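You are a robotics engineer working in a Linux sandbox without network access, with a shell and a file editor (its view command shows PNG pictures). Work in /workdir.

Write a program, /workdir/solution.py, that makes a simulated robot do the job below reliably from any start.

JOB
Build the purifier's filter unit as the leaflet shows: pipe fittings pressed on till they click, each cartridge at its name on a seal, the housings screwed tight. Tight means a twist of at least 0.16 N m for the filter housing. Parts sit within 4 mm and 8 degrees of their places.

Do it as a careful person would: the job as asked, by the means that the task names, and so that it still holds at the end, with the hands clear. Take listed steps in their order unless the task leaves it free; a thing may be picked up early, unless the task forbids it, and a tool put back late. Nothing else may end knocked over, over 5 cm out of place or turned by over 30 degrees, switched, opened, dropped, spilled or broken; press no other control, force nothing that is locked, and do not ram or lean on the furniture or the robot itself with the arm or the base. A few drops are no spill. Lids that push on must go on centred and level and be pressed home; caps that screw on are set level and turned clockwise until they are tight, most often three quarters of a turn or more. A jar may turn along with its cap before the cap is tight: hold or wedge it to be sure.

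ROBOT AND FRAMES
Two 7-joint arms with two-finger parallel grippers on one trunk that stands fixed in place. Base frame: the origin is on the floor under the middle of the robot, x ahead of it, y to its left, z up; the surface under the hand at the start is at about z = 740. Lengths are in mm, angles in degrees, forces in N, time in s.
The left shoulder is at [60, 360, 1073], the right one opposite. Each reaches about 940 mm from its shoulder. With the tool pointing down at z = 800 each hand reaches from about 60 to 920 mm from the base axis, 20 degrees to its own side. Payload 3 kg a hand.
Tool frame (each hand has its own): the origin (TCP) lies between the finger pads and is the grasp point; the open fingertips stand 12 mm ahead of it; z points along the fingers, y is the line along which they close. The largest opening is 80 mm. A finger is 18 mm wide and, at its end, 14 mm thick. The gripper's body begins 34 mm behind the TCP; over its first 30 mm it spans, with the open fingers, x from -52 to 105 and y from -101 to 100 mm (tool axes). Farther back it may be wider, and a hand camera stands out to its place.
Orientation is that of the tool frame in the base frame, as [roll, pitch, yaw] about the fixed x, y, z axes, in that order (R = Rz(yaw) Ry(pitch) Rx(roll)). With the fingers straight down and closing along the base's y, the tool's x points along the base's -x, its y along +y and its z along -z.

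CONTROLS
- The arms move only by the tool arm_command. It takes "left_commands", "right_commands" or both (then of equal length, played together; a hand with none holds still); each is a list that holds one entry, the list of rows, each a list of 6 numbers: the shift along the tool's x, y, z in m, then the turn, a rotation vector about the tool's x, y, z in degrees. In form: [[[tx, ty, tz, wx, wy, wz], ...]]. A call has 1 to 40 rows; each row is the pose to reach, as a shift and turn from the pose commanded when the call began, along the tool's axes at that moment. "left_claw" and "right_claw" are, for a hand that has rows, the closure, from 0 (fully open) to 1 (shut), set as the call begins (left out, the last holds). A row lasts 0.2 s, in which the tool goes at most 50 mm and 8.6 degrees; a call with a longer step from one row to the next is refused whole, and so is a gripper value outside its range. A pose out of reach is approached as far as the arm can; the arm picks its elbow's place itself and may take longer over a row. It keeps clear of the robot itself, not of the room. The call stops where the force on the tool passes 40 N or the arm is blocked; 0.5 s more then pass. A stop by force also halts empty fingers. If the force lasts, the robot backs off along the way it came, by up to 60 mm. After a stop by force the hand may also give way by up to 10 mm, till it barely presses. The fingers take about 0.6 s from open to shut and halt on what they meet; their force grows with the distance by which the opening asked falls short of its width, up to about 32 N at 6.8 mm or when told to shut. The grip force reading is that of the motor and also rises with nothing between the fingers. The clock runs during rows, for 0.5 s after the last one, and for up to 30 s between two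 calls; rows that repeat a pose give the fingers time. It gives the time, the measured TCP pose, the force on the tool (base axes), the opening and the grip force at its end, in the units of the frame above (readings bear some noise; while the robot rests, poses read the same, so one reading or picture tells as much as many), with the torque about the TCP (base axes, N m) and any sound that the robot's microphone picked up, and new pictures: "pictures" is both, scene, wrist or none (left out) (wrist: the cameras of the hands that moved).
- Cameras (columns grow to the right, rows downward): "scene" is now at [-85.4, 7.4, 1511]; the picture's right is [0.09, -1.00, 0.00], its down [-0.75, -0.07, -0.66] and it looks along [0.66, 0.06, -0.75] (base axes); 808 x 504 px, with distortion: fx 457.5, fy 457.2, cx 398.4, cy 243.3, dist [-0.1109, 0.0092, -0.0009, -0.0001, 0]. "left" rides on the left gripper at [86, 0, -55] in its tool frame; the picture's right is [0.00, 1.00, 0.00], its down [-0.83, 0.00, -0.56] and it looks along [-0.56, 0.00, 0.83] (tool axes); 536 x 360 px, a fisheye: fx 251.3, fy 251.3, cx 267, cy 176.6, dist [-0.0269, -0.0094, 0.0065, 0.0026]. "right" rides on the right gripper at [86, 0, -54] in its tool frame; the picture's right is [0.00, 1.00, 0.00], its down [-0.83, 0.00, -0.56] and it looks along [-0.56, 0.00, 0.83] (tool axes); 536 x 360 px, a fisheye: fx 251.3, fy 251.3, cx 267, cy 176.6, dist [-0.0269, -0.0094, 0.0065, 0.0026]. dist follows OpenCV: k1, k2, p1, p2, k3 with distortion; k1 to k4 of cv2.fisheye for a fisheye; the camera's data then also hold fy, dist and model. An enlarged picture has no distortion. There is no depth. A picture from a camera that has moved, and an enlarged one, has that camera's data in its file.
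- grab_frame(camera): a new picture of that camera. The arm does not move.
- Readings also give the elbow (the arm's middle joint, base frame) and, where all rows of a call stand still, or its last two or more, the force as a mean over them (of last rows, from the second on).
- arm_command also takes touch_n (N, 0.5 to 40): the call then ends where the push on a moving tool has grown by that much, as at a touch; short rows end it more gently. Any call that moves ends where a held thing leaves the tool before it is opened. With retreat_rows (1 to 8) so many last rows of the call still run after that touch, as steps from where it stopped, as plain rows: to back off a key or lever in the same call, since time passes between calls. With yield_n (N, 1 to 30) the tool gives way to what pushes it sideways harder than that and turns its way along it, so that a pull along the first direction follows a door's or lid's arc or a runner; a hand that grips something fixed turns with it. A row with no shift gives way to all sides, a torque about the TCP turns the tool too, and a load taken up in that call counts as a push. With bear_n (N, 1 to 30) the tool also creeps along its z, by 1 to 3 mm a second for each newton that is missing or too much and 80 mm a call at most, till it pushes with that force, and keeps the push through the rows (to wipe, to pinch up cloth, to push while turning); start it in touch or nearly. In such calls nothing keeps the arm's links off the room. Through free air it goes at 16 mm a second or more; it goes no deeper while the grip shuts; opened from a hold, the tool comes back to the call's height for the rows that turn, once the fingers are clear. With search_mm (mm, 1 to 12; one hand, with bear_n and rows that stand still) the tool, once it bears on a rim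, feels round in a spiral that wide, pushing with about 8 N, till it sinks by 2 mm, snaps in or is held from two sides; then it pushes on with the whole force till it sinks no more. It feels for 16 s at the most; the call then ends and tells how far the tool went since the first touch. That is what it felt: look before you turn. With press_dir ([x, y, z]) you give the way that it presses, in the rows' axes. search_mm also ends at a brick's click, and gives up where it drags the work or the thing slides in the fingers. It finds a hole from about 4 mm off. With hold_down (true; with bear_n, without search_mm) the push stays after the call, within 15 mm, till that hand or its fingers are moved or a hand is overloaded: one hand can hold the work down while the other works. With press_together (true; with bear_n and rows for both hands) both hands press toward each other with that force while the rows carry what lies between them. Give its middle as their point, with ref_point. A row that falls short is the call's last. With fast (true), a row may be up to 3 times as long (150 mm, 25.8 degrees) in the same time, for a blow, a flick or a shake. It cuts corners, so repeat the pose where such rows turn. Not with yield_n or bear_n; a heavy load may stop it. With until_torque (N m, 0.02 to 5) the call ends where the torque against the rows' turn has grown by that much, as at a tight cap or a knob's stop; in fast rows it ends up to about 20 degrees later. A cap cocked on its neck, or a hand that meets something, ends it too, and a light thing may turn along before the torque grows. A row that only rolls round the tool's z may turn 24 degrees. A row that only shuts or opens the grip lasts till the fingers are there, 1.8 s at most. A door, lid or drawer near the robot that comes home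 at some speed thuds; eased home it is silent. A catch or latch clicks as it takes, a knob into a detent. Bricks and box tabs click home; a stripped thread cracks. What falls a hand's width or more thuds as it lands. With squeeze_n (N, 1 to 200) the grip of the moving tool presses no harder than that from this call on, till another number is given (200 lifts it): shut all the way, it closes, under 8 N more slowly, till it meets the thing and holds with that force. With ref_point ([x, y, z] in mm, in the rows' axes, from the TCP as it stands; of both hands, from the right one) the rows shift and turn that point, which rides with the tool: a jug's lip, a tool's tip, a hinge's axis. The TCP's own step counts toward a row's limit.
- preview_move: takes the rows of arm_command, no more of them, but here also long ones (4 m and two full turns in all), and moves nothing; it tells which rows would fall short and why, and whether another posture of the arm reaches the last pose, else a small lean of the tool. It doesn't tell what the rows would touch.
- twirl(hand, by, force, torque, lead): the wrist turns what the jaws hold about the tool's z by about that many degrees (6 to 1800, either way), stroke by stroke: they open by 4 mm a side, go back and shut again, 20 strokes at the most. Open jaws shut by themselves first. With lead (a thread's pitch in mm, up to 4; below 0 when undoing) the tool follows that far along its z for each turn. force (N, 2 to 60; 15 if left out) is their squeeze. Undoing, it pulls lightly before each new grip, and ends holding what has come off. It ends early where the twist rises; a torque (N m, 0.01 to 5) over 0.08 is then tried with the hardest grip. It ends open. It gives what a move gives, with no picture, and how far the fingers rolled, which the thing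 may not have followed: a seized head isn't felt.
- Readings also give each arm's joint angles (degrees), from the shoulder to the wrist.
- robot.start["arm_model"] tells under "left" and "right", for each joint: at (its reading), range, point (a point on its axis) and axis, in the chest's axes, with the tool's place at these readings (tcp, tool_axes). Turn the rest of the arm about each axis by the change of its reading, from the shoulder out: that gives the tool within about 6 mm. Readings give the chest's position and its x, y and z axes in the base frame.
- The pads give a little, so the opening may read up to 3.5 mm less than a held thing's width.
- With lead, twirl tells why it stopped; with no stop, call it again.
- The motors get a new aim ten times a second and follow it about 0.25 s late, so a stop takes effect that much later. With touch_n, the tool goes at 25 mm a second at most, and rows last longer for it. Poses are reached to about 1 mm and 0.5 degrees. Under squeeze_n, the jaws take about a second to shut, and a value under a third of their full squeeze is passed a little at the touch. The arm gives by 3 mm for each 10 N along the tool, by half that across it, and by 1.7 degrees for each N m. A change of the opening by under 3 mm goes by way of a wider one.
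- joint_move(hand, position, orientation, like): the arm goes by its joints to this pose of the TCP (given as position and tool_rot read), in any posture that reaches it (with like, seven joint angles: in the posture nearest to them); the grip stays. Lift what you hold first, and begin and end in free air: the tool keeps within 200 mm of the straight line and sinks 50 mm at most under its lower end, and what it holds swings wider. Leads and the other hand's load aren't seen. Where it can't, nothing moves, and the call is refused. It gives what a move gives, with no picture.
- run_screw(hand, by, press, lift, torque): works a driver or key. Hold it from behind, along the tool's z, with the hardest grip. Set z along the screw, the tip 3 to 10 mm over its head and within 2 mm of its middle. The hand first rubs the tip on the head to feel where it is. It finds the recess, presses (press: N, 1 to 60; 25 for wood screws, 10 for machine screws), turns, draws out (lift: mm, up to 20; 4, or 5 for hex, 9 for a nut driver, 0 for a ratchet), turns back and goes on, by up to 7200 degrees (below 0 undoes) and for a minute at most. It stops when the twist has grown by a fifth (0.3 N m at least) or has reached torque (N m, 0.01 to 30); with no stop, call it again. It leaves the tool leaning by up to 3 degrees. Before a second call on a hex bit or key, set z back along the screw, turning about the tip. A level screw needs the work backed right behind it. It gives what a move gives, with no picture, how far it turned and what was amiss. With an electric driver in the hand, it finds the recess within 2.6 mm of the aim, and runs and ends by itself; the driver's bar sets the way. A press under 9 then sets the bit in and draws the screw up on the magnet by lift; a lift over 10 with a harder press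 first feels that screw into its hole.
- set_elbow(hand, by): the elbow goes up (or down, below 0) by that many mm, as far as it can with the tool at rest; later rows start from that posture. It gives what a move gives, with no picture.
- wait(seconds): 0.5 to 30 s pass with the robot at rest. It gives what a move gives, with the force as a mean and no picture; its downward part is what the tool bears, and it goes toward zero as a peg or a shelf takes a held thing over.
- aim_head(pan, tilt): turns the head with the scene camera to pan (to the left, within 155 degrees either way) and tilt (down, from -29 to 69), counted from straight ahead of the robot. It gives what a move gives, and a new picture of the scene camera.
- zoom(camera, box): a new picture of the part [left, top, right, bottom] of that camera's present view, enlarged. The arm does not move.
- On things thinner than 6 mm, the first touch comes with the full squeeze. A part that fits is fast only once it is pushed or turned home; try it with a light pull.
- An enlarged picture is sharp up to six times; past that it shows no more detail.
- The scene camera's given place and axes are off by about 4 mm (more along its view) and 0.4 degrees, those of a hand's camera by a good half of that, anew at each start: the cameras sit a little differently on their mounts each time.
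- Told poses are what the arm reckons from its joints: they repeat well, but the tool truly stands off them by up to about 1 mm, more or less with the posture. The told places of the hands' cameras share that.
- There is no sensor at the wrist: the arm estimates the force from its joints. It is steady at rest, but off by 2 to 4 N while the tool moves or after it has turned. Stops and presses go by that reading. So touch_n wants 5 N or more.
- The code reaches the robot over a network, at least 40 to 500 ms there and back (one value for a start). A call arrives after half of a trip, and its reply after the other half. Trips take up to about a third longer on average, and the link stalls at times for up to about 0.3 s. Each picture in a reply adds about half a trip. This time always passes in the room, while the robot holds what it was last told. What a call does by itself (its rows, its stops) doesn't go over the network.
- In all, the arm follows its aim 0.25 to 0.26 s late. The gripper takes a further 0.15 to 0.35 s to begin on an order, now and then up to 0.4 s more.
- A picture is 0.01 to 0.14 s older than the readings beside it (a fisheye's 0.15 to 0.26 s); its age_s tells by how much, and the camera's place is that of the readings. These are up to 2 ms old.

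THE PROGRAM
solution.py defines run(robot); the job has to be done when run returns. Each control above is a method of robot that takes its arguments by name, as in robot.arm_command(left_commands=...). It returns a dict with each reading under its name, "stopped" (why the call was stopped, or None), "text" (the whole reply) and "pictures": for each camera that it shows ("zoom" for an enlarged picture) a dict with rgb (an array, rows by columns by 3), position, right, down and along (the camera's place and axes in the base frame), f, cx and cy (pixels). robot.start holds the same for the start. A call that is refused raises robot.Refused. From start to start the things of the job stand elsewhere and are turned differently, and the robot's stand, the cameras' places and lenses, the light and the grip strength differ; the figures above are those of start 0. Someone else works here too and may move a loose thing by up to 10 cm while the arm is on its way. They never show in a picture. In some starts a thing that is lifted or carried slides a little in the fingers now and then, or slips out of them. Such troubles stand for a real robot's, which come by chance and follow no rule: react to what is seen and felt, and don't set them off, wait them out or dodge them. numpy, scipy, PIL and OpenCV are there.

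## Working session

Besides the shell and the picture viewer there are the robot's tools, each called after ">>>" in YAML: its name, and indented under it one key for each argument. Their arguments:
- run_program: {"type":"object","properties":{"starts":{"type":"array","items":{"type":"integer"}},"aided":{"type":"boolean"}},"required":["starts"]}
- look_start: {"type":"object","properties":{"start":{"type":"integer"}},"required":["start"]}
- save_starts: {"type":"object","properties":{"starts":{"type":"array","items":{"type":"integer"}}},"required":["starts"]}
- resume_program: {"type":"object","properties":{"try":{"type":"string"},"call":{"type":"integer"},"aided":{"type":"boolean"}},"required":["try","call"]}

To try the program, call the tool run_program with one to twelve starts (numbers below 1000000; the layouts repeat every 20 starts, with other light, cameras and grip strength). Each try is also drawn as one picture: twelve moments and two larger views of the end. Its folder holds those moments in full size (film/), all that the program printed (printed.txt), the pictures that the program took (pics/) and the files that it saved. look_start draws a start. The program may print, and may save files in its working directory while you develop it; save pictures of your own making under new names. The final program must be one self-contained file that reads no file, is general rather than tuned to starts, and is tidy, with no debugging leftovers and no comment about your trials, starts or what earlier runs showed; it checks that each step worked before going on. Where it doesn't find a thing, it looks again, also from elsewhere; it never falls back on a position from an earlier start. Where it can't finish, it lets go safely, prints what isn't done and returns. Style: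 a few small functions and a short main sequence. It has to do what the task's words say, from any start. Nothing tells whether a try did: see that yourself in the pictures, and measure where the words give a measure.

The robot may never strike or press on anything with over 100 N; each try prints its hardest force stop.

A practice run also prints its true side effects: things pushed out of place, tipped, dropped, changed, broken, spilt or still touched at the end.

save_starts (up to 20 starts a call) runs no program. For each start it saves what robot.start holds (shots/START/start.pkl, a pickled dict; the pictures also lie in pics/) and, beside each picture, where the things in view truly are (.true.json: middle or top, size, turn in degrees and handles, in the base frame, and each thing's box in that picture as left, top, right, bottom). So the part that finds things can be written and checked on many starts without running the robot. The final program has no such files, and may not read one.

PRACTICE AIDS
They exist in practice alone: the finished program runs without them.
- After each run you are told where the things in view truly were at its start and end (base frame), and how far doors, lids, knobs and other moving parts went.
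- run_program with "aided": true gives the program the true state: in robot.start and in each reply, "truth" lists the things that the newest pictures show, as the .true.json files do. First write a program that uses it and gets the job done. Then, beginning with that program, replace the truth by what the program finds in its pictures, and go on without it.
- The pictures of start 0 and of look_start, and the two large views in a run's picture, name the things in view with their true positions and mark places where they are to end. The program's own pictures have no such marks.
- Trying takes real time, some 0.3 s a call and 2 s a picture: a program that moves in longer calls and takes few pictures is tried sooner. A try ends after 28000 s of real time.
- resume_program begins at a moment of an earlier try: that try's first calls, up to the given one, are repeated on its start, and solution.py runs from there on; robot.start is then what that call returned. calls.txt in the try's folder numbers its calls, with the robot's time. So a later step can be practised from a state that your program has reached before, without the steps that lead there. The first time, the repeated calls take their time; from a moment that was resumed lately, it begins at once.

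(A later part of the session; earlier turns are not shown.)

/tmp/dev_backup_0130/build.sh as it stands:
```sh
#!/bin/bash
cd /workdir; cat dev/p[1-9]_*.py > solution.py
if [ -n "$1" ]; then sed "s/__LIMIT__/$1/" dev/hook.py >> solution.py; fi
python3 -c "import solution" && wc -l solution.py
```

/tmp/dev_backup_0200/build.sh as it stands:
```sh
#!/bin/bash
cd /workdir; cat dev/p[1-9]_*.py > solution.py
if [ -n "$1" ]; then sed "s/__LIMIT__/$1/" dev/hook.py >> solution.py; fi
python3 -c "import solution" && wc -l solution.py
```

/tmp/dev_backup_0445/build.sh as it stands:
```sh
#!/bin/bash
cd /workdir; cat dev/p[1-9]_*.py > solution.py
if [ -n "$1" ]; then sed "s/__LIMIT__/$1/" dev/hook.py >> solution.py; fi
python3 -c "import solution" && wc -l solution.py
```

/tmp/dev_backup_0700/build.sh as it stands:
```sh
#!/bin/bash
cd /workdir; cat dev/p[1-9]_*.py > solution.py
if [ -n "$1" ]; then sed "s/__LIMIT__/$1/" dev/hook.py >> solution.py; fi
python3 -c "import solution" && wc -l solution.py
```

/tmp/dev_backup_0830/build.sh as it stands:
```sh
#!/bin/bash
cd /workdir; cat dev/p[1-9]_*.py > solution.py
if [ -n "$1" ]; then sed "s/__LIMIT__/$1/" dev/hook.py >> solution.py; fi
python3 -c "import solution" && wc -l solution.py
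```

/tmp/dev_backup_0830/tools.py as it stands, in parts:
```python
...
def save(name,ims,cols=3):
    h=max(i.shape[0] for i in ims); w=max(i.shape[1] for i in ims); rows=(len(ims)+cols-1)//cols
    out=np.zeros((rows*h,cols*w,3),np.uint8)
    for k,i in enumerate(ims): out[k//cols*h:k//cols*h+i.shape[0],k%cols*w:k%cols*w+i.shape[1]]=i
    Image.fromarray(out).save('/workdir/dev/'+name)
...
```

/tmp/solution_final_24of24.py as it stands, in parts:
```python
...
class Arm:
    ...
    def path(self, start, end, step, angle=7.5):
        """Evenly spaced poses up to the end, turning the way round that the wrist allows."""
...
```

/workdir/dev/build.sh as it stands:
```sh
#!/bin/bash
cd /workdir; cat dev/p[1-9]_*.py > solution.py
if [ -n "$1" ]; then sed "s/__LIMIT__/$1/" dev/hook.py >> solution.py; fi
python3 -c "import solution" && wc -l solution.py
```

View /tmp/insp.png

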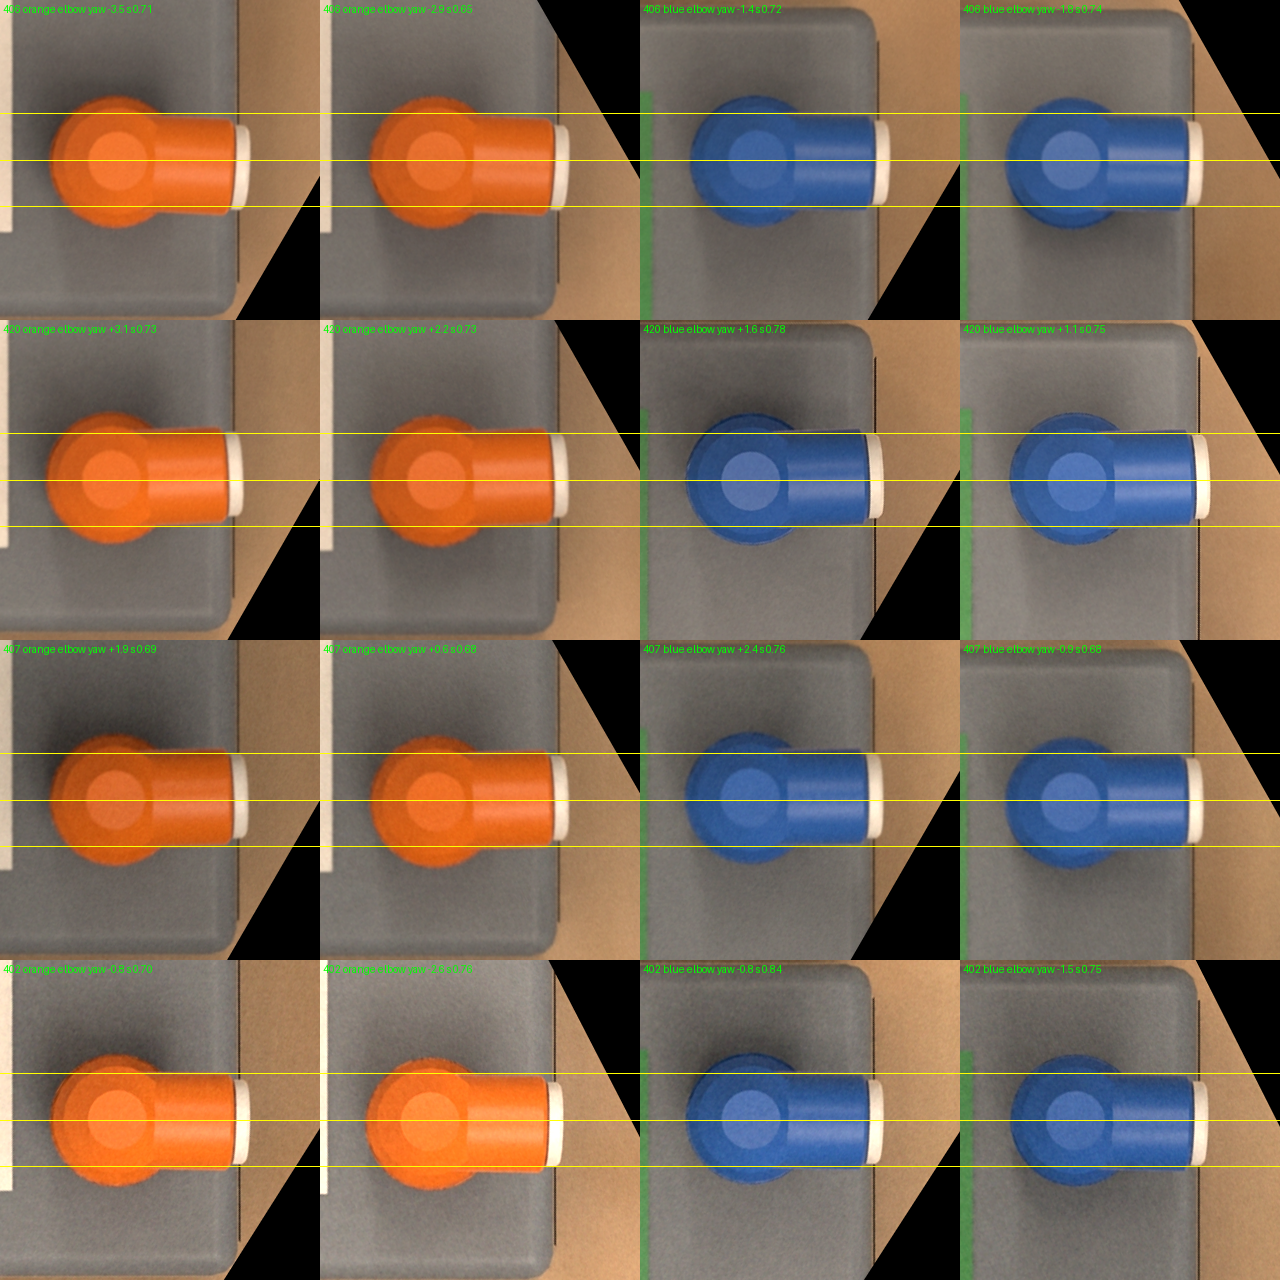

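```bash
cd /workdir && dev/build.sh && cmp solution.py /tmp/solution_1230.py && diff /tmp/solution_0830.py solution.py; grep -nE "open\(|pickle|truth|import " solution.py; ls runs | grep -oE "start[0-9]+" | sort -u | grep -E "start5[0-9][0-9]$" | tr '\n' ' '
```

```text
1889 solution.py
256c256,257
< ELBOW_GRIPS = across(13, 27, (0, 7.2)) + across(22.3, 27, (0, 7.2), shift(4.6) @ turn(z=90))
---
> # The firm grip lies toward the spout, so that the pads keep it in line.
> ELBOW_GRIPS = across(13, 27, (0, 7.2), shift(3.5)) + across(22.3, 27, (0, 7.2), shift(4.6) @ turn(z=90))
1490c1491,1494
<     """Finds how the part sits between the fingers, also if it has slid or swung there."""
---
>     """Finds how the part sits between the fingers, also if it has slid or swung there.
> 
>     An elbow is seen along its spout, which tells less about its turn than the pads beside it do.
>     """
1497c1501
<         spread = [2, 1, 2, 0.5, 1.5, 3 if kind.period else 0]
---
>         spread = [2, 1, 2, 0.5, 1.5, 3 if kind.period == 180 else 0]
6:import re
7:from dataclasses import dataclass, replace
8:from functools import cache, cached_property
9:from itertools import product
11:import cv2
12:import numpy as np
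13:from scipy import ndimage
14:from scipy.spatial import ConvexHull, cKDTree
15:from scipy.spatial.transform import Rotation
```

>>> run_program:
  starts: [700,701,702,703,704,706,707,708,711,713,717,719]

```text
start 700: the program ran to its end; ended at 1224 s after 729 calls; force stops 0; side effects: none; picture: runs/031_start700/film.png
truly, at the start (base frame, mm): filter base middle [683.0, 13.0, 774.0], turned -90.0 degrees; rubber seal middle [479.0, 130.0, 745.0], turned -145.0 degrees; sediment cartridge middle [569.0, -233.0, 776.0], turned -21.0 degrees; rubber seal middle [568.0, -41.0, 745.0], turned 40.0 degrees; carbon cartridge middle [527.0, 293.0, 776.0], turned -108.0 degrees; rubber seal middle [557.0, 177.0, 745.0], turned -178.0 degrees; membrane cartridge middle [583.0, 84.0, 776.0], turned 85.0 degrees; rubber seal middle [405.0, -273.0, 745.0], turned 121.0 degrees; mineral cartridge middle [648.0, -281.0, 776.0], turned -151.0 degrees; filter housing middle [653.0, 265.0, 800.0], turned -149.0 degrees; filter housing middle [745.0, -219.0, 800.0], turned -83.0 degrees; filter housing middle [743.0, 238.0, 800.0], turned -101.0 degrees; filter housing middle [838.0, -296.0, 800.0], turned -135.0 degrees; link pipe middle [528.0, -103.0, 757.0], turned 5.0 degrees; link pipe middle [426.0, 12.0, 757.0], turned 24.0 degrees; link pipe middle [470.0, -103.0, 757.0], turned -95.0 degrees
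truly, at the end (base frame, mm): filter base middle [683.0, 14.0, 774.0], turned -90.0 degrees; rubber seal middle [707.0, 124.0, 785.0], turned -132.0 degrees; sediment cartridge middle [707.0, 124.0, 826.0], turned 10.0 degrees; rubber seal middle [707.0, -97.0, 785.0], turned 151.0 degrees; carbon cartridge middle [707.0, 50.0, 826.0], turned -109.0 degrees; rubber seal middle [707.0, -24.0, 785.0], turned 151.0 degrees; membrane cartridge middle [707.0, -23.0, 826.0], turned 38.0 degrees; rubber seal middle [708.0, 51.0, 785.0], turned 149.0 degrees; mineral cartridge middle [707.0, -97.0, 826.0], turned -135.0 degrees; filter housing middle [707.0, -23.0, 828.0], turned 4.0 degrees; filter housing middle [707.0, 51.0, 828.0], turned 141.0 degrees; filter housing middle [707.0, 125.0, 828.0], turned 79.0 degrees; filter housing middle [707.0, -97.0, 828.0], turned 60.0 degrees; link pipe middle [641.0, 14.0, 785.0], turned 89.0 degrees; link pipe middle [641.0, 88.0, 785.0], turned 89.0 degrees; link pipe middle [641.0, -60.0, 785.0], turned -90.0 degrees
fitted: link pipe
fitted: link pipe
fitted: link pipe
fitted: orange elbow
fitted: blue elbow
fitted: restrictor
fitted: seal
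fitted: seal
fitted: seal
setback: the seal is not where it was
fitted: seal
fitted: sediment cartridge
fitted: carbon cartridge
fitted: membrane cartridge
fitted: mineral cartridge
the housing bears a twist of 0.46 N m
fitted: housing
the housing bears a twist of 0.46 N m
fitted: housing
the housing bears a twist of 0.52 N m
fitted: housing
the housing bears a twist of 0.34 N m
fitted: housing

start 701: the program ran to its end; ended at 1263 s after 679 calls; force stops 0; side effects: none; picture: runs/031_start701/film.png
truly, at the start (base frame, mm): filter base middle [682.0, -6.0, 774.0], turned -89.0 degrees; rubber seal middle [538.0, 144.0, 745.0], turned -72.0 degrees; sediment cartridge middle [555.0, -159.0, 776.0], turned 134.0 degrees; rubber seal middle [437.0, -246.0, 745.0], turned 74.0 degrees; carbon cartridge middle [676.0, 294.0, 776.0], turned -136.0 degrees; rubber seal middle [357.0, 158.0, 745.0], turned 156.0 degrees; membrane cartridge middle [661.0, 208.0, 776.0], turned -52.0 degrees; rubber seal middle [602.0, -327.0, 745.0], turned -56.0 degrees; mineral cartridge middle [752.0, -299.0, 776.0], turned -157.0 degrees; filter housing middle [766.0, 196.0, 800.0], turned -101.0 degrees; filter housing middle [615.0, -252.0, 800.0], turned 131.0 degrees; filter housing middle [780.0, 300.0, 800.0], turned -169.0 degrees; filter housing middle [839.0, -330.0, 800.0], turned 79.0 degrees; link pipe middle [518.0, 89.0, 757.0], turned -142.0 degrees; link pipe middle [469.0, -109.0, 757.0], turned 68.0 degrees; link pipe middle [383.0, -127.0, 757.0], turned -63.0 degrees
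truly, at the end (base frame, mm): filter base middle [682.0, -7.0, 774.0], turned -89.0 degrees; rubber seal middle [706.0, -43.0, 785.0], turned -116.0 degrees; sediment cartridge middle [704.0, 104.0, 826.0], turned 165.0 degrees; rubber seal middle [704.0, 104.0, 785.0], turned 104.0 degrees; carbon cartridge middle [705.0, 30.0, 826.0], turned 165.0 degrees; rubber seal middle [705.0, 30.0, 785.0], turned 53.0 degrees; membrane cartridge middle [706.0, -43.0, 826.0], turned -96.0 degrees; rubber seal middle [708.0, -117.0, 785.0], turned 95.0 degrees; mineral cartridge middle [708.0, -118.0, 826.0], turned 144.0 degrees; filter housing middle [704.0, 104.0, 828.0], turned 65.0 degrees; filter housing middle [706.0, -44.0, 828.0], turned -64.0 degrees; filter housing middle [705.0, 30.0, 828.0], turned -18.0 degrees; filter housing middle [708.0, -118.0, 828.0], turned -86.0 degrees; link pipe middle [639.0, 66.0, 785.0], turned -89.0 degrees; link pipe middle [641.0, -82.0, 785.0], turned 91.0 degrees; link pipe middle [640.0, -8.0, 785.0], turned -89.0 degrees
fitted: link pipe
fitted: link pipe
fitted: link pipe
setback: things stand otherwise than planned
fitted: orange elbow
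setback: the fingers missed the part
fitted: blue elbow
fitted: restrictor
fitted: seal
fitted: seal
fitted: seal
fitted: seal
fitted: sediment cartridge
fitted: carbon cartridge
fitted: membrane cartridge
fitted: mineral cartridge
the housing bears a twist of 0.66 N m
fitted: housing
the housing bears a twist of 0.65 N m
fitted: housing
the housing bears a twist of 0.79 N m
fitted: housing
the housing bears a twist of 0.66 N m
fitted: housing

start 702: the program ran to its end; ended at 1083 s after 596 calls; force stops 2, the hardest at 40 N; side effects: none; picture: runs/031_start702/film.png
truly, at the start (base frame, mm): filter base middle [705.0, 125.0, 774.0], turned -87.0 degrees; rubber seal middle [454.0, 280.0, 745.0], turned -109.0 degrees; sediment cartridge middle [559.0, 4.0, 776.0], turned 13.0 degrees; rubber seal middle [381.0, -19.0, 745.0], turned -63.0 degrees; carbon cartridge middle [560.0, 379.0, 776.0], turned 165.0 degrees; rubber seal middle [507.0, 436.0, 745.0], turned -11.0 degrees; membrane cartridge middle [546.0, 257.0, 776.0], turned -32.0 degrees; rubber seal middle [409.0, -76.0, 745.0], turned -146.0 degrees; mineral cartridge middle [507.0, -96.0, 776.0], turned 70.0 degrees; filter housing middle [666.0, 393.0, 800.0], turned -142.0 degrees; filter housing middle [701.0, -99.0, 800.0], turned -80.0 degrees; filter housing middle [758.0, 464.0, 800.0], turned 20.0 degrees; filter housing middle [847.0, -86.0, 800.0], turned 116.0 degrees; link pipe middle [473.0, 217.0, 757.0], turned 140.0 degrees; link pipe middle [581.0, 151.0, 757.0], turned -80.0 degrees; link pipe middle [547.0, 67.0, 757.0], turned -111.0 degrees
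truly, at the end (base frame, mm): filter base middle [703.0, 124.0, 774.0], turned -87.0 degrees; rubber seal middle [721.0, 236.0, 785.0], turned -151.0 degrees; sediment cartridge middle [722.0, 236.0, 826.0], turned 0.0 degrees; rubber seal middle [725.0, 162.0, 785.0], turned -31.0 degrees; carbon cartridge middle [725.0, 162.0, 826.0], turned 123.0 degrees; rubber seal middle [733.0, 14.0, 785.0], turned -174.0 degrees; membrane cartridge middle [729.0, 88.0, 826.0], turned -45.0 degrees; rubber seal middle [729.0, 88.0, 785.0], turned -67.0 degrees; mineral cartridge middle [732.0, 14.0, 826.0], turned 89.0 degrees; filter housing middle [721.0, 236.0, 828.0], turned 26.0 degrees; filter housing middle [725.0, 162.0, 828.0], turned 147.0 degrees; filter housing middle [729.0, 88.0, 828.0], turned 158.0 degrees; filter housing middle [732.0, 15.0, 828.0], turned -31.0 degrees; link pipe middle [665.0, 48.0, 785.0], turned 93.0 degrees; link pipe middle [657.0, 196.0, 785.0], turned -87.0 degrees; link pipe middle [661.0, 122.0, 785.0], turned -87.0 degrees
fitted: link pipe
fitted: link pipe
fitted: link pipe
fitted: orange elbow
fitted: blue elbow
fitted: restrictor
fitted: seal
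fitted: seal
fitted: seal
fitted: seal
fitted: sediment cartridge
fitted: carbon cartridge
fitted: membrane cartridge
fitted: mineral cartridge
the housing bears a twist of 0.76 N m
fitted: housing
the housing bears a twist of 0.82 N m
fitted: housing
the housing bears a twist of 0.84 N m
fitted: housing
the housing bears a twist of 0.75 N m
fitted: housing

start 703: the program ran to its end; ended at 1307 s after 771 calls; force stops 0; side effects: none; picture: runs/031_start703/film.png
truly, at the start (base frame, mm): filter base middle [797.0, 44.0, 774.0], turned -89.0 degrees; rubber seal middle [519.0, 168.0, 745.0], turned 114.0 degrees; sediment cartridge middle [664.0, -126.0, 776.0], turned -121.0 degrees; rubber seal middle [552.0, -209.0, 745.0], turned -37.0 degrees; carbon cartridge middle [704.0, 333.0, 776.0], turned -23.0 degrees; rubber seal middle [657.0, 254.0, 745.0], turned 92.0 degrees; membrane cartridge middle [677.0, 185.0, 776.0], turned 7.0 degrees; rubber seal middle [603.0, -227.0, 745.0], turned -176.0 degrees; mineral cartridge middle [713.0, -258.0, 776.0], turned 18.0 degrees; filter housing middle [756.0, 249.0, 800.0], turned -84.0 degrees; filter housing middle [761.0, -177.0, 800.0], turned -172.0 degrees; filter housing middle [808.0, 354.0, 800.0], turned 100.0 degrees; filter housing middle [847.0, -182.0, 800.0], turned -171.0 degrees; link pipe middle [680.0, 28.0, 757.0], turned -10.0 degrees; link pipe middle [686.0, 107.0, 757.0], turned 78.0 degrees; link pipe middle [546.0, -25.0, 757.0], turned 110.0 degrees
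truly, at the end (base frame, mm): filter base middle [715.0, 42.0, 774.0], turned -81.0 degrees; rubber seal middle [722.0, 155.0, 785.0], turned 108.0 degrees; sediment cartridge middle [721.0, 154.0, 826.0], turned -111.0 degrees; rubber seal middle [733.0, 81.0, 785.0], turned -43.0 degrees; carbon cartridge middle [733.0, 81.0, 826.0], turned -58.0 degrees; rubber seal middle [756.0, -64.0, 785.0], turned 54.0 degrees; membrane cartridge middle [744.0, 9.0, 826.0], turned -84.0 degrees; rubber seal middle [745.0, 8.0, 785.0], turned -92.0 degrees; mineral cartridge middle [757.0, -64.0, 826.0], turned 26.0 degrees; filter housing middle [721.0, 155.0, 828.0], turned 90.0 degrees; filter housing middle [745.0, 9.0, 828.0], turned 17.0 degrees; filter housing middle [733.0, 82.0, 828.0], turned -101.0 degrees; filter housing middle [756.0, -64.0, 828.0], turned 49.0 degrees; link pipe middle [662.0, 108.0, 785.0], turned -80.0 degrees; link pipe middle [674.0, 35.0, 785.0], turned 100.0 degrees; link pipe middle [685.0, -38.0, 785.0], turned 99.0 degrees
fitted: link pipe
fitted: link pipe
fitted: link pipe
fitted: orange elbow
setback: the blue elbow is not where it was
fitted: blue elbow
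fitted: restrictor
fitted: seal
fitted: seal
fitted: seal
fitted: seal
fitted: sediment cartridge
fitted: carbon cartridge
fitted: membrane cartridge
fitted: mineral cartridge
the housing bears a twist of 0.40 N m
fitted: housing
the housing bears a twist of 0.48 N m
fitted: housing
the housing bears a twist of 0.44 N m
fitted: housing
the housing bears a twist of 0.79 N m
fitted: housing

start 704: the program ran to its end; ended at 1117 s after 657 calls; force stops 0; side effects: none; picture: runs/031_start704/film.png
truly, at the start (base frame, mm): filter base middle [707.0, 143.0, 774.0], turned -90.0 degrees; rubber seal middle [559.0, 321.0, 745.0], turned 149.0 degrees; sediment cartridge middle [581.0, 2.0, 776.0], turned 168.0 degrees; rubber seal middle [423.0, -26.0, 745.0], turned 51.0 degrees; carbon cartridge middle [625.0, 360.0, 776.0], turned -116.0 degrees; rubber seal middle [474.0, 432.0, 745.0], turned 88.0 degrees; membrane cartridge middle [605.0, 253.0, 776.0], turned -107.0 degrees; rubber seal middle [487.0, -92.0, 745.0], turned -113.0 degrees; mineral cartridge middle [718.0, -169.0, 776.0], turned -66.0 degrees; filter housing middle [726.0, 387.0, 800.0], turned -94.0 degrees; filter housing middle [710.0, -70.0, 800.0], turned -118.0 degrees; filter housing middle [813.0, 398.0, 800.0], turned -162.0 degrees; filter housing middle [824.0, -17.0, 800.0], turned -124.0 degrees; link pipe middle [607.0, 171.0, 757.0], turned -76.0 degrees; link pipe middle [469.0, 105.0, 757.0], turned 33.0 degrees; link pipe middle [577.0, -97.0, 757.0], turned 67.0 degrees
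truly, at the end (base frame, mm): filter base middle [707.0, 143.0, 774.0], turned -90.0 degrees; rubber seal middle [731.0, 32.0, 785.0], turned 134.0 degrees; sediment cartridge middle [732.0, 253.0, 826.0], turned -178.0 degrees; rubber seal middle [732.0, 254.0, 785.0], turned 79.0 degrees; carbon cartridge middle [732.0, 180.0, 826.0], turned -133.0 degrees; rubber seal middle [731.0, 106.0, 785.0], turned -47.0 degrees; membrane cartridge middle [732.0, 106.0, 826.0], turned -153.0 degrees; rubber seal middle [732.0, 180.0, 785.0], turned -83.0 degrees; mineral cartridge middle [730.0, 32.0, 826.0], turned -67.0 degrees; filter housing middle [731.0, 180.0, 828.0], turned 71.0 degrees; filter housing middle [731.0, 106.0, 828.0], turned 77.0 degrees; filter housing middle [732.0, 254.0, 828.0], turned 3.0 degrees; filter housing middle [730.0, 32.0, 828.0], turned 100.0 degrees; link pipe middle [665.0, 69.0, 785.0], turned -90.0 degrees; link pipe middle [666.0, 217.0, 785.0], turned 90.0 degrees; link pipe middle [665.0, 143.0, 785.0], turned 89.0 degrees
fitted: link pipe
fitted: link pipe
fitted: link pipe
fitted: orange elbow
fitted: blue elbow
fitted: restrictor
fitted: seal
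fitted: seal
fitted: seal
fitted: seal
fitted: sediment cartridge
fitted: carbon cartridge
fitted: membrane cartridge
fitted: mineral cartridge
the housing bears a twist of 0.40 N m
fitted: housing
the housing bears a twist of 0.36 N m
fitted: housing
the housing bears a twist of 0.51 N m
fitted: housing
the housing bears a twist of 0.66 N m
fitted: housing

start 706: the program ran to its end; ended at 1110 s after 673 calls; force stops 0; side effects: none; picture: runs/031_start706/film.png
truly, at the start (base frame, mm): filter base middle [689.0, 148.0, 774.0], turned -90.0 degrees; rubber seal middle [545.0, 248.0, 745.0], turned 160.0 degrees; sediment cartridge middle [507.0, -48.0, 776.0], turned -7.0 degrees; rubber seal middle [432.0, -49.0, 745.0], turned 164.0 degrees; carbon cartridge middle [500.0, 369.0, 776.0], turned 164.0 degrees; rubber seal middle [427.0, 385.0, 745.0], turned -124.0 degrees; membrane cartridge middle [581.0, 374.0, 776.0], turned -107.0 degrees; rubber seal middle [387.0, -121.0, 745.0], turned 116.0 degrees; mineral cartridge middle [577.0, -100.0, 776.0], turned 81.0 degrees; filter housing middle [657.0, 391.0, 800.0], turned -3.0 degrees; filter housing middle [665.0, -96.0, 800.0], turned -58.0 degrees; filter housing middle [881.0, 411.0, 800.0], turned 145.0 degrees; filter housing middle [757.0, -120.0, 800.0], turned 114.0 degrees; link pipe middle [439.0, 246.0, 757.0], turned 30.0 degrees; link pipe middle [448.0, 32.0, 757.0], turned -145.0 degrees; link pipe middle [548.0, 146.0, 757.0], turned -163.0 degrees
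truly, at the end (base frame, mm): filter base middle [690.0, 148.0, 774.0], turned -90.0 degrees; rubber seal middle [714.0, 111.0, 785.0], turned 146.0 degrees; sediment cartridge middle [713.0, 259.0, 826.0], turned 23.0 degrees; rubber seal middle [713.0, 259.0, 785.0], turned -165.0 degrees; carbon cartridge middle [713.0, 186.0, 826.0], turned 149.0 degrees; rubber seal middle [714.0, 37.0, 785.0], turned -50.0 degrees; membrane cartridge middle [714.0, 112.0, 826.0], turned -121.0 degrees; rubber seal middle [714.0, 185.0, 785.0], turned 162.0 degrees; mineral cartridge middle [715.0, 37.0, 826.0], turned 81.0 degrees; filter housing middle [713.0, 185.0, 828.0], turned 162.0 degrees; filter housing middle [713.0, 259.0, 828.0], turned 152.0 degrees; filter housing middle [714.0, 111.0, 828.0], turned -95.0 degrees; filter housing middle [714.0, 37.0, 828.0], turned -51.0 degrees; link pipe middle [648.0, 148.0, 785.0], turned -90.0 degrees; link pipe middle [648.0, 74.0, 785.0], turned -90.0 degrees; link pipe middle [647.0, 222.0, 785.0], turned 90.0 degrees
fitted: link pipe
fitted: link pipe
fitted: link pipe
fitted: orange elbow
fitted: blue elbow
fitted: restrictor
fitted: seal
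fitted: seal
fitted: seal
fitted: seal
fitted: sediment cartridge
fitted: carbon cartridge
fitted: membrane cartridge
fitted: mineral cartridge
the housing bears a twist of 0.80 N m
fitted: housing
the housing bears a twist of 0.51 N m
fitted: housing
the housing bears a twist of 0.35 N m
fitted: housing
the housing bears a twist of 0.57 N m
fitted: housing

start 707: the program ran to its end; ended at 1102 s after 660 calls; force stops 0; side effects: none; picture: runs/031_start707/film.png
truly, at the start (base frame, mm): filter base middle [675.0, 185.0, 774.0], turned -90.0 degrees; rubber seal middle [506.0, 472.0, 745.0], turned -59.0 degrees; sediment cartridge middle [550.0, 97.0, 776.0], turned -22.0 degrees; rubber seal middle [375.0, 16.0, 745.0], turned -132.0 degrees; carbon cartridge middle [701.0, 460.0, 776.0], turned 119.0 degrees; rubber seal middle [351.0, 348.0, 745.0], turned -156.0 degrees; membrane cartridge middle [553.0, 354.0, 776.0], turned -165.0 degrees; rubber seal middle [363.0, -95.0, 745.0], turned 40.0 degrees; mineral cartridge middle [554.0, -104.0, 776.0], turned 99.0 degrees; filter housing middle [649.0, 385.0, 800.0], turned -86.0 degrees; filter housing middle [663.0, -37.0, 800.0], turned -146.0 degrees; filter housing middle [767.0, 423.0, 800.0], turned 0.0 degrees; filter housing middle [831.0, -98.0, 800.0], turned -15.0 degrees; link pipe middle [505.0, 216.0, 757.0], turned -119.0 degrees; link pipe middle [435.0, 262.0, 757.0], turned 171.0 degrees; link pipe middle [395.0, 141.0, 757.0], turned 91.0 degrees
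truly, at the end (base frame, mm): filter base middle [675.0, 185.0, 774.0], turned -90.0 degrees; rubber seal middle [699.0, 295.0, 785.0], turned -164.0 degrees; sediment cartridge middle [700.0, 295.0, 826.0], turned 8.0 degrees; rubber seal middle [699.0, 147.0, 785.0], turned -163.0 degrees; carbon cartridge middle [700.0, 221.0, 826.0], turned 89.0 degrees; rubber seal middle [700.0, 73.0, 785.0], turned 158.0 degrees; membrane cartridge middle [700.0, 147.0, 826.0], turned -179.0 degrees; mineral cartridge middle [700.0, 73.0, 826.0], turned 98.0 degrees; filter housing middle [699.0, 222.0, 828.0], turned 94.0 degrees; filter housing middle [699.0, 148.0, 828.0], turned 49.0 degrees; filter housing middle [699.0, 296.0, 828.0], turned -180.0 degrees; filter housing middle [699.0, 74.0, 828.0], turned -180.0 degrees; link pipe middle [633.0, 259.0, 785.0], turned 89.0 degrees; link pipe middle [633.0, 111.0, 785.0], turned 90.0 degrees; link pipe middle [633.0, 185.0, 785.0], turned 90.0 degrees; inlet elbow middle [630.0, 317.0, 785.0], turned -89.0 degrees
fitted: link pipe
fitted: link pipe
fitted: link pipe
fitted: orange elbow
fitted: blue elbow
fitted: restrictor
fitted: seal
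fitted: seal
fitted: seal
fitted: seal
fitted: sediment cartridge
fitted: carbon cartridge
fitted: membrane cartridge
fitted: mineral cartridge
the housing bears a twist of 0.53 N m
fitted: housing
the housing bears a twist of 0.24 N m
fitted: housing
the housing bears a twist of 0.64 N m
fitted: housing
setback: stopped in row 10 (right hand): the held thing left the tool; the commanded pose is now the measured one
the housing bears a twist of 0.40 N m
fitted: housing

start 708: the program ran to its end; ended at 1396 s after 677 calls; force stops 0; side effects: none; picture: runs/031_start708/film.png
truly, at the start (base frame, mm): filter base middle [747.0, 71.0, 774.0], turned -84.0 degrees; rubber seal middle [601.0, 183.0, 745.0], turned 88.0 degrees; sediment cartridge middle [600.0, 47.0, 776.0], turned -26.0 degrees; rubber seal middle [523.0, -42.0, 745.0], turned 167.0 degrees; carbon cartridge middle [615.0, 360.0, 776.0], turned -36.0 degrees; rubber seal middle [419.0, 295.0, 745.0], turned 15.0 degrees; membrane cartridge middle [653.0, 283.0, 776.0], turned -69.0 degrees; rubber seal middle [476.0, -124.0, 745.0], turned -156.0 degrees; mineral cartridge middle [663.0, -266.0, 776.0], turned 20.0 degrees; filter housing middle [766.0, 288.0, 800.0], turned -147.0 degrees; filter housing middle [777.0, -155.0, 800.0], turned -50.0 degrees; filter housing middle [929.0, 349.0, 800.0], turned 173.0 degrees; filter housing middle [806.0, -254.0, 800.0], turned -21.0 degrees; link pipe middle [497.0, 150.0, 757.0], turned 49.0 degrees; link pipe middle [516.0, 54.0, 757.0], turned 88.0 degrees; link pipe middle [566.0, -22.0, 757.0], turned -93.0 degrees
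truly, at the end (base frame, mm): filter base middle [714.0, 71.0, 774.0], turned -81.0 degrees; rubber seal middle [755.0, -36.0, 785.0], turned 127.0 degrees; sediment cartridge middle [722.0, 184.0, 826.0], turned -19.0 degrees; rubber seal middle [721.0, 184.0, 785.0], turned 155.0 degrees; carbon cartridge middle [733.0, 111.0, 826.0], turned -28.0 degrees; rubber seal middle [744.0, 39.0, 785.0], turned -36.0 degrees; membrane cartridge middle [743.0, 39.0, 826.0], turned -107.0 degrees; rubber seal middle [733.0, 111.0, 785.0], turned -147.0 degrees; mineral cartridge middle [755.0, -35.0, 826.0], turned -1.0 degrees; filter housing middle [721.0, 184.0, 828.0], turned 12.0 degrees; filter housing middle [744.0, 38.0, 828.0], turned 123.0 degrees; filter housing middle [733.0, 111.0, 828.0], turned -43.0 degrees; filter housing middle [755.0, -35.0, 828.0], turned 168.0 degrees; link pipe middle [662.0, 138.0, 785.0], turned 98.0 degrees; link pipe middle [684.0, -9.0, 785.0], turned 99.0 degrees; link pipe middle [673.0, 65.0, 785.0], turned -82.0 degrees
fitted: link pipe
fitted: link pipe
fitted: link pipe
fitted: orange elbow
fitted: blue elbow
fitted: restrictor
setback: the seal is not where it was
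fitted: seal
fitted: seal
fitted: seal
fitted: seal
fitted: sediment cartridge
fitted: carbon cartridge
fitted: membrane cartridge
fitted: mineral cartridge
the housing bears a twist of 0.73 N m
fitted: housing
the housing bears a twist of 0.78 N m
fitted: housing
the housing bears a twist of 0.58 N m
fitted: housing
the housing bears a twist of 0.73 N m
fitted: housing

start 711: the program ran to its end; ended at 1439 s after 778 calls; force stops 1, the hardest at 40 N; side effects: none; picture: runs/031_start711/film.png
truly, at the start (base frame, mm): filter base middle [743.0, 30.0, 774.0], turned -78.0 degrees; rubber seal middle [552.0, 68.0, 745.0], turned -51.0 degrees; sediment cartridge middle [623.0, -175.0, 776.0], turned 7.0 degrees; rubber seal middle [502.0, -145.0, 745.0], turned -20.0 degrees; carbon cartridge middle [623.0, 353.0, 776.0], turned -18.0 degrees; rubber seal middle [477.0, 202.0, 745.0], turned -15.0 degrees; membrane cartridge middle [584.0, 158.0, 776.0], turned 73.0 degrees; rubber seal middle [455.0, -256.0, 745.0], turned -146.0 degrees; mineral cartridge middle [591.0, -263.0, 776.0], turned -56.0 degrees; filter housing middle [743.0, 262.0, 800.0], turned 115.0 degrees; filter housing middle [725.0, -202.0, 800.0], turned 57.0 degrees; filter housing middle [827.0, 244.0, 800.0], turned -97.0 degrees; filter housing middle [817.0, -237.0, 800.0], turned 3.0 degrees; link pipe middle [579.0, 219.0, 757.0], turned -14.0 degrees; link pipe middle [478.0, 29.0, 757.0], turned -31.0 degrees; link pipe middle [601.0, -48.0, 757.0], turned -31.0 degrees
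truly, at the end (base frame, mm): filter base middle [702.0, 29.0, 774.0], turned -72.0 degrees; rubber seal middle [690.0, 142.0, 785.0], turned -107.0 degrees; sediment cartridge middle [691.0, 141.0, 826.0], turned 40.0 degrees; rubber seal middle [736.0, 0.0, 785.0], turned -31.0 degrees; carbon cartridge middle [714.0, 72.0, 826.0], turned -15.0 degrees; rubber seal middle [713.0, 72.0, 785.0], turned 32.0 degrees; membrane cartridge middle [736.0, 2.0, 826.0], turned -63.0 degrees; rubber seal middle [759.0, -70.0, 785.0], turned -129.0 degrees; mineral cartridge middle [759.0, -70.0, 826.0], turned -68.0 degrees; filter housing middle [691.0, 142.0, 828.0], turned -62.0 degrees; filter housing middle [714.0, 71.0, 828.0], turned -75.0 degrees; filter housing middle [759.0, -69.0, 828.0], turned 41.0 degrees; filter housing middle [736.0, 1.0, 828.0], turned -159.0 degrees; link pipe middle [685.0, -55.0, 785.0], turned -72.0 degrees; link pipe middle [662.0, 16.0, 785.0], turned -72.0 degrees; link pipe middle [639.0, 86.0, 785.0], turned -72.0 degrees
fitted: link pipe
fitted: link pipe
fitted: link pipe
fitted: orange elbow
setback: stopped in row 11 (right hand): the held thing left the tool; the commanded pose is now the measured one
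fitted: blue elbow
fitted: restrictor
fitted: seal
fitted: seal
fitted: seal
fitted: seal
fitted: sediment cartridge
fitted: carbon cartridge
setback: stopped in row 13 (left hand): the held thing left the tool; the commanded pose is now the measured one
setback: the membrane cartridge is not where it was
setback: the membrane cartridge is not where it was
setback: the membrane cartridge is not where it was
fitted: membrane cartridge
fitted: mineral cartridge
the housing bears a twist of 0.72 N m
fitted: housing
the housing bears a twist of 0.27 N m
fitted: housing
the housing bears a twist of 0.33 N m
fitted: housing
the housing bears a twist of 0.56 N m
fitted: housing

start 713: the program ran to its end; ended at 1184 s after 629 calls; force stops 0; side effects: none; picture: runs/031_start713/film.png
truly, at the start (base frame, mm): filter base middle [712.0, -3.0, 774.0], turned -87.0 degrees; rubber seal middle [553.0, 78.0, 745.0], turned 0.0 degrees; sediment cartridge middle [574.0, -288.0, 776.0], turned -28.0 degrees; rubber seal middle [407.0, -172.0, 745.0], turned -46.0 degrees; carbon cartridge middle [599.0, 308.0, 776.0], turned 102.0 degrees; rubber seal middle [481.0, 264.0, 745.0], turned -109.0 degrees; membrane cartridge middle [536.0, 151.0, 776.0], turned 55.0 degrees; rubber seal middle [448.0, -336.0, 745.0], turned -88.0 degrees; mineral cartridge middle [643.0, -291.0, 776.0], turned -1.0 degrees; filter housing middle [678.0, 255.0, 800.0], turned -106.0 degrees; filter housing middle [690.0, -210.0, 800.0], turned -77.0 degrees; filter housing middle [757.0, 283.0, 800.0], turned -105.0 degrees; filter housing middle [779.0, -262.0, 800.0], turned 174.0 degrees; link pipe middle [594.0, 45.0, 757.0], turned -88.0 degrees; link pipe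 middle [536.0, -4.0, 757.0], turned -170.0 degrees; link pipe middle [515.0, -98.0, 757.0], turned 90.0 degrees
truly, at the end (base frame, mm): filter base middle [712.0, -3.0, 774.0], turned -87.0 degrees; rubber seal middle [743.0, -112.0, 785.0], turned 123.0 degrees; sediment cartridge middle [729.0, 109.0, 826.0], turned 20.0 degrees; rubber seal middle [734.0, 35.0, 785.0], turned 3.0 degrees; carbon cartridge middle [734.0, 35.0, 826.0], turned 61.0 degrees; rubber seal middle [730.0, 109.0, 785.0], turned -59.0 degrees; membrane cartridge middle [739.0, -38.0, 826.0], turned 47.0 degrees; rubber seal middle [738.0, -38.0, 785.0], turned -39.0 degrees; mineral cartridge middle [743.0, -113.0, 826.0], turned 3.0 degrees; filter housing middle [730.0, 109.0, 828.0], turned 62.0 degrees; filter housing middle [743.0, -112.0, 828.0], turned 107.0 degrees; filter housing middle [734.0, 36.0, 828.0], turned 48.0 degrees; filter housing middle [738.0, -38.0, 828.0], turned -3.0 degrees; link pipe middle [675.0, -79.0, 785.0], turned -86.0 degrees; link pipe middle [666.0, 69.0, 785.0], turned -87.0 degrees; link pipe middle [670.0, -5.0, 785.0], turned 93.0 degrees
fitted: link pipe
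fitted: link pipe
fitted: link pipe
fitted: orange elbow
fitted: blue elbow
fitted: restrictor
fitted: seal
fitted: seal
fitted: seal
fitted: seal
fitted: sediment cartridge
fitted: carbon cartridge
fitted: membrane cartridge
fitted: mineral cartridge
the housing bears a twist of 0.46 N m
fitted: housing
the housing bears a twist of 0.52 N m
fitted: housing
the housing bears a twist of 0.45 N m
fitted: housing
the housing bears a twist of 0.57 N m
fitted: housing

start 717: the program ran to its end; ended at 1094 s after 599 calls; force stops 0; side effects: none; picture: runs/031_start717/film.png
truly, at the start (base frame, mm): filter base middle [701.0, 42.0, 774.0], turned 75.0 degrees; rubber seal middle [529.0, 154.0, 745.0], turned -150.0 degrees; sediment cartridge middle [520.0, -118.0, 776.0], turned 179.0 degrees; rubber seal middle [408.0, -146.0, 745.0], turned 80.0 degrees; carbon cartridge middle [546.0, 336.0, 776.0], turned -98.0 degrees; rubber seal middle [353.0, 223.0, 745.0], turned 51.0 degrees; membrane cartridge middle [642.0, 309.0, 776.0], turned 95.0 degrees; rubber seal middle [343.0, -92.0, 745.0], turned 97.0 degrees; mineral cartridge middle [527.0, -195.0, 776.0], turned -31.0 degrees; filter housing middle [726.0, 289.0, 800.0], turned -27.0 degrees; filter housing middle [701.0, -234.0, 800.0], turned -84.0 degrees; filter housing middle [829.0, 313.0, 800.0], turned -125.0 degrees; filter housing middle [775.0, -220.0, 800.0], turned 7.0 degrees; link pipe middle [555.0, 25.0, 757.0], turned -2.0 degrees; link pipe middle [552.0, 94.0, 757.0], turned 90.0 degrees; link pipe middle [484.0, -44.0, 757.0], turned -2.0 degrees
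truly, at the end (base frame, mm): filter base middle [701.0, 42.0, 774.0], turned 75.0 degrees; rubber seal middle [649.0, -59.0, 785.0], turned -166.0 degrees; sediment cartridge middle [650.0, -58.0, 826.0], turned 179.0 degrees; rubber seal middle [669.0, 12.0, 785.0], turned 124.0 degrees; carbon cartridge middle [668.0, 13.0, 826.0], turned -97.0 degrees; rubber seal middle [707.0, 155.0, 785.0], turned -72.0 degrees; membrane cartridge middle [688.0, 84.0, 826.0], turned 51.0 degrees; rubber seal middle [688.0, 84.0, 785.0], turned 172.0 degrees; mineral cartridge middle [707.0, 155.0, 826.0], turned -1.0 degrees; filter housing middle [688.0, 84.0, 828.0], turned 123.0 degrees; filter housing middle [649.0, -59.0, 828.0], turned 126.0 degrees; filter housing middle [707.0, 156.0, 828.0], turned 40.0 degrees; filter housing middle [668.0, 13.0, 828.0], turned -158.0 degrees; link pipe middle [742.0, 31.0, 785.0], turned -105.0 degrees; link pipe middle [723.0, -40.0, 785.0], turned 75.0 degrees; link pipe middle [761.0, 103.0, 785.0], turned -104.0 degrees
fitted: link pipe
fitted: link pipe
fitted: link pipe
fitted: orange elbow
fitted: blue elbow
fitted: restrictor
fitted: seal
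fitted: seal
fitted: seal
setback: the seal is not where it was
fitted: seal
fitted: sediment cartridge
fitted: carbon cartridge
fitted: membrane cartridge
fitted: mineral cartridge
the housing bears a twist of 0.36 N m
fitted: housing
the housing bears a twist of 0.36 N m
fitted: housing
the housing bears a twist of 0.36 N m
fitted: housing
the housing bears a twist of 0.26 N m
fitted: housing

start 719: the program ran to its end; ended at 1208 s after 721 calls; force stops 0; side effects: none; picture: runs/031_start719/film.png
truly, at the start (base frame, mm): filter base middle [712.0, 97.0, 774.0], turned -97.0 degrees; rubber seal middle [337.0, 155.0, 745.0], turned -21.0 degrees; sediment cartridge middle [570.0, -138.0, 776.0], turned 82.0 degrees; rubber seal middle [444.0, 57.0, 745.0], turned -52.0 degrees; carbon cartridge middle [397.0, 306.0, 776.0], turned -135.0 degrees; rubber seal middle [307.0, 252.0, 745.0], turned -46.0 degrees; membrane cartridge middle [584.0, 200.0, 776.0], turned -80.0 degrees; rubber seal middle [421.0, -75.0, 745.0], turned 0.0 degrees; mineral cartridge middle [658.0, -211.0, 776.0], turned 111.0 degrees; filter housing middle [664.0, 337.0, 800.0], turned -82.0 degrees; filter housing middle [674.0, -114.0, 800.0], turned -104.0 degrees; filter housing middle [776.0, 375.0, 800.0], turned -74.0 degrees; filter housing middle [792.0, -189.0, 800.0], turned 113.0 degrees; link pipe middle [507.0, 86.0, 757.0], turned -157.0 degrees; link pipe middle [482.0, 193.0, 757.0], turned -109.0 degrees; link pipe middle [545.0, -1.0, 757.0], turned 16.0 degrees
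truly, at the end (base frame, mm): filter base middle [708.0, 96.0, 774.0], turned -96.0 degrees; rubber seal middle [720.0, -18.0, 785.0], turned -57.0 degrees; sediment cartridge middle [744.0, 203.0, 826.0], turned 136.0 degrees; rubber seal middle [736.0, 130.0, 785.0], turned -86.0 degrees; carbon cartridge middle [736.0, 130.0, 826.0], turned -141.0 degrees; rubber seal middle [728.0, 56.0, 785.0], turned -142.0 degrees; membrane cartridge middle [728.0, 57.0, 826.0], turned -85.0 degrees; rubber seal middle [743.0, 203.0, 785.0], turned 52.0 degrees; mineral cartridge middle [720.0, -17.0, 826.0], turned 105.0 degrees; filter housing middle [728.0, 56.0, 828.0], turned 92.0 degrees; filter housing middle [720.0, -17.0, 828.0], turned 52.0 degrees; filter housing middle [744.0, 203.0, 828.0], turned 99.0 degrees; filter housing middle [736.0, 130.0, 828.0], turned -12.0 degrees; link pipe middle [666.0, 100.0, 785.0], turned -96.0 degrees; link pipe middle [658.0, 27.0, 785.0], turned -96.0 degrees; link pipe middle [674.0, 174.0, 785.0], turned 84.0 degrees
fitted: link pipe
fitted: link pipe
fitted: link pipe
setback: the part does not go on
fitted: orange elbow
fitted: blue elbow
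fitted: restrictor
fitted: seal
fitted: seal
fitted: seal
fitted: seal
fitted: sediment cartridge
fitted: carbon cartridge
fitted: membrane cartridge
fitted: mineral cartridge
the housing bears a twist of 0.68 N m
fitted: housing
the housing bears a twist of 0.54 N m
fitted: housing
the housing bears a twist of 0.64 N m
fitted: housing
setback: stopped in row 9 (right hand): the held thing left the tool; the commanded pose is now the measured one
the housing bears a twist of 0.41 N m
fitted: housing
```

```bash
cd /workdir && cat > /tmp/seq.py <<'E'
import sys,glob,os
from PIL import Image,ImageDraw
d,a,b,out=sys.argv[1],int(sys.argv[2]),int(sys.argv[3]),sys.argv[4]
fs=[f for f in sorted(glob.glob(d+'/pics/*zoom.png'),key=lambda f:int(os.path.basename(f).split('_')[0])) if a<=int(os.path.basename(f).split('_')[0])<=b]
W=6; M=Image.new('RGB',(220*W,220*((len(fs)+W-1)//W)))
for i,f in enumerate(fs):
    im=Image.open(f).convert('RGB').resize((220,220)); ImageDraw.Draw(im).text((3,3),os.path.basename(f)[:3],fill=(0,255,0)); M.paste(im,(220*(i%W),220*(i//W)))
M.save(out)
E
python3 /tmp/seq.py runs/031_start719 140 270 /tmp/s719.png; python3 /tmp/seq.py runs/031_start701 170 330 /tmp/s701.png
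```

```text
(no output)
```

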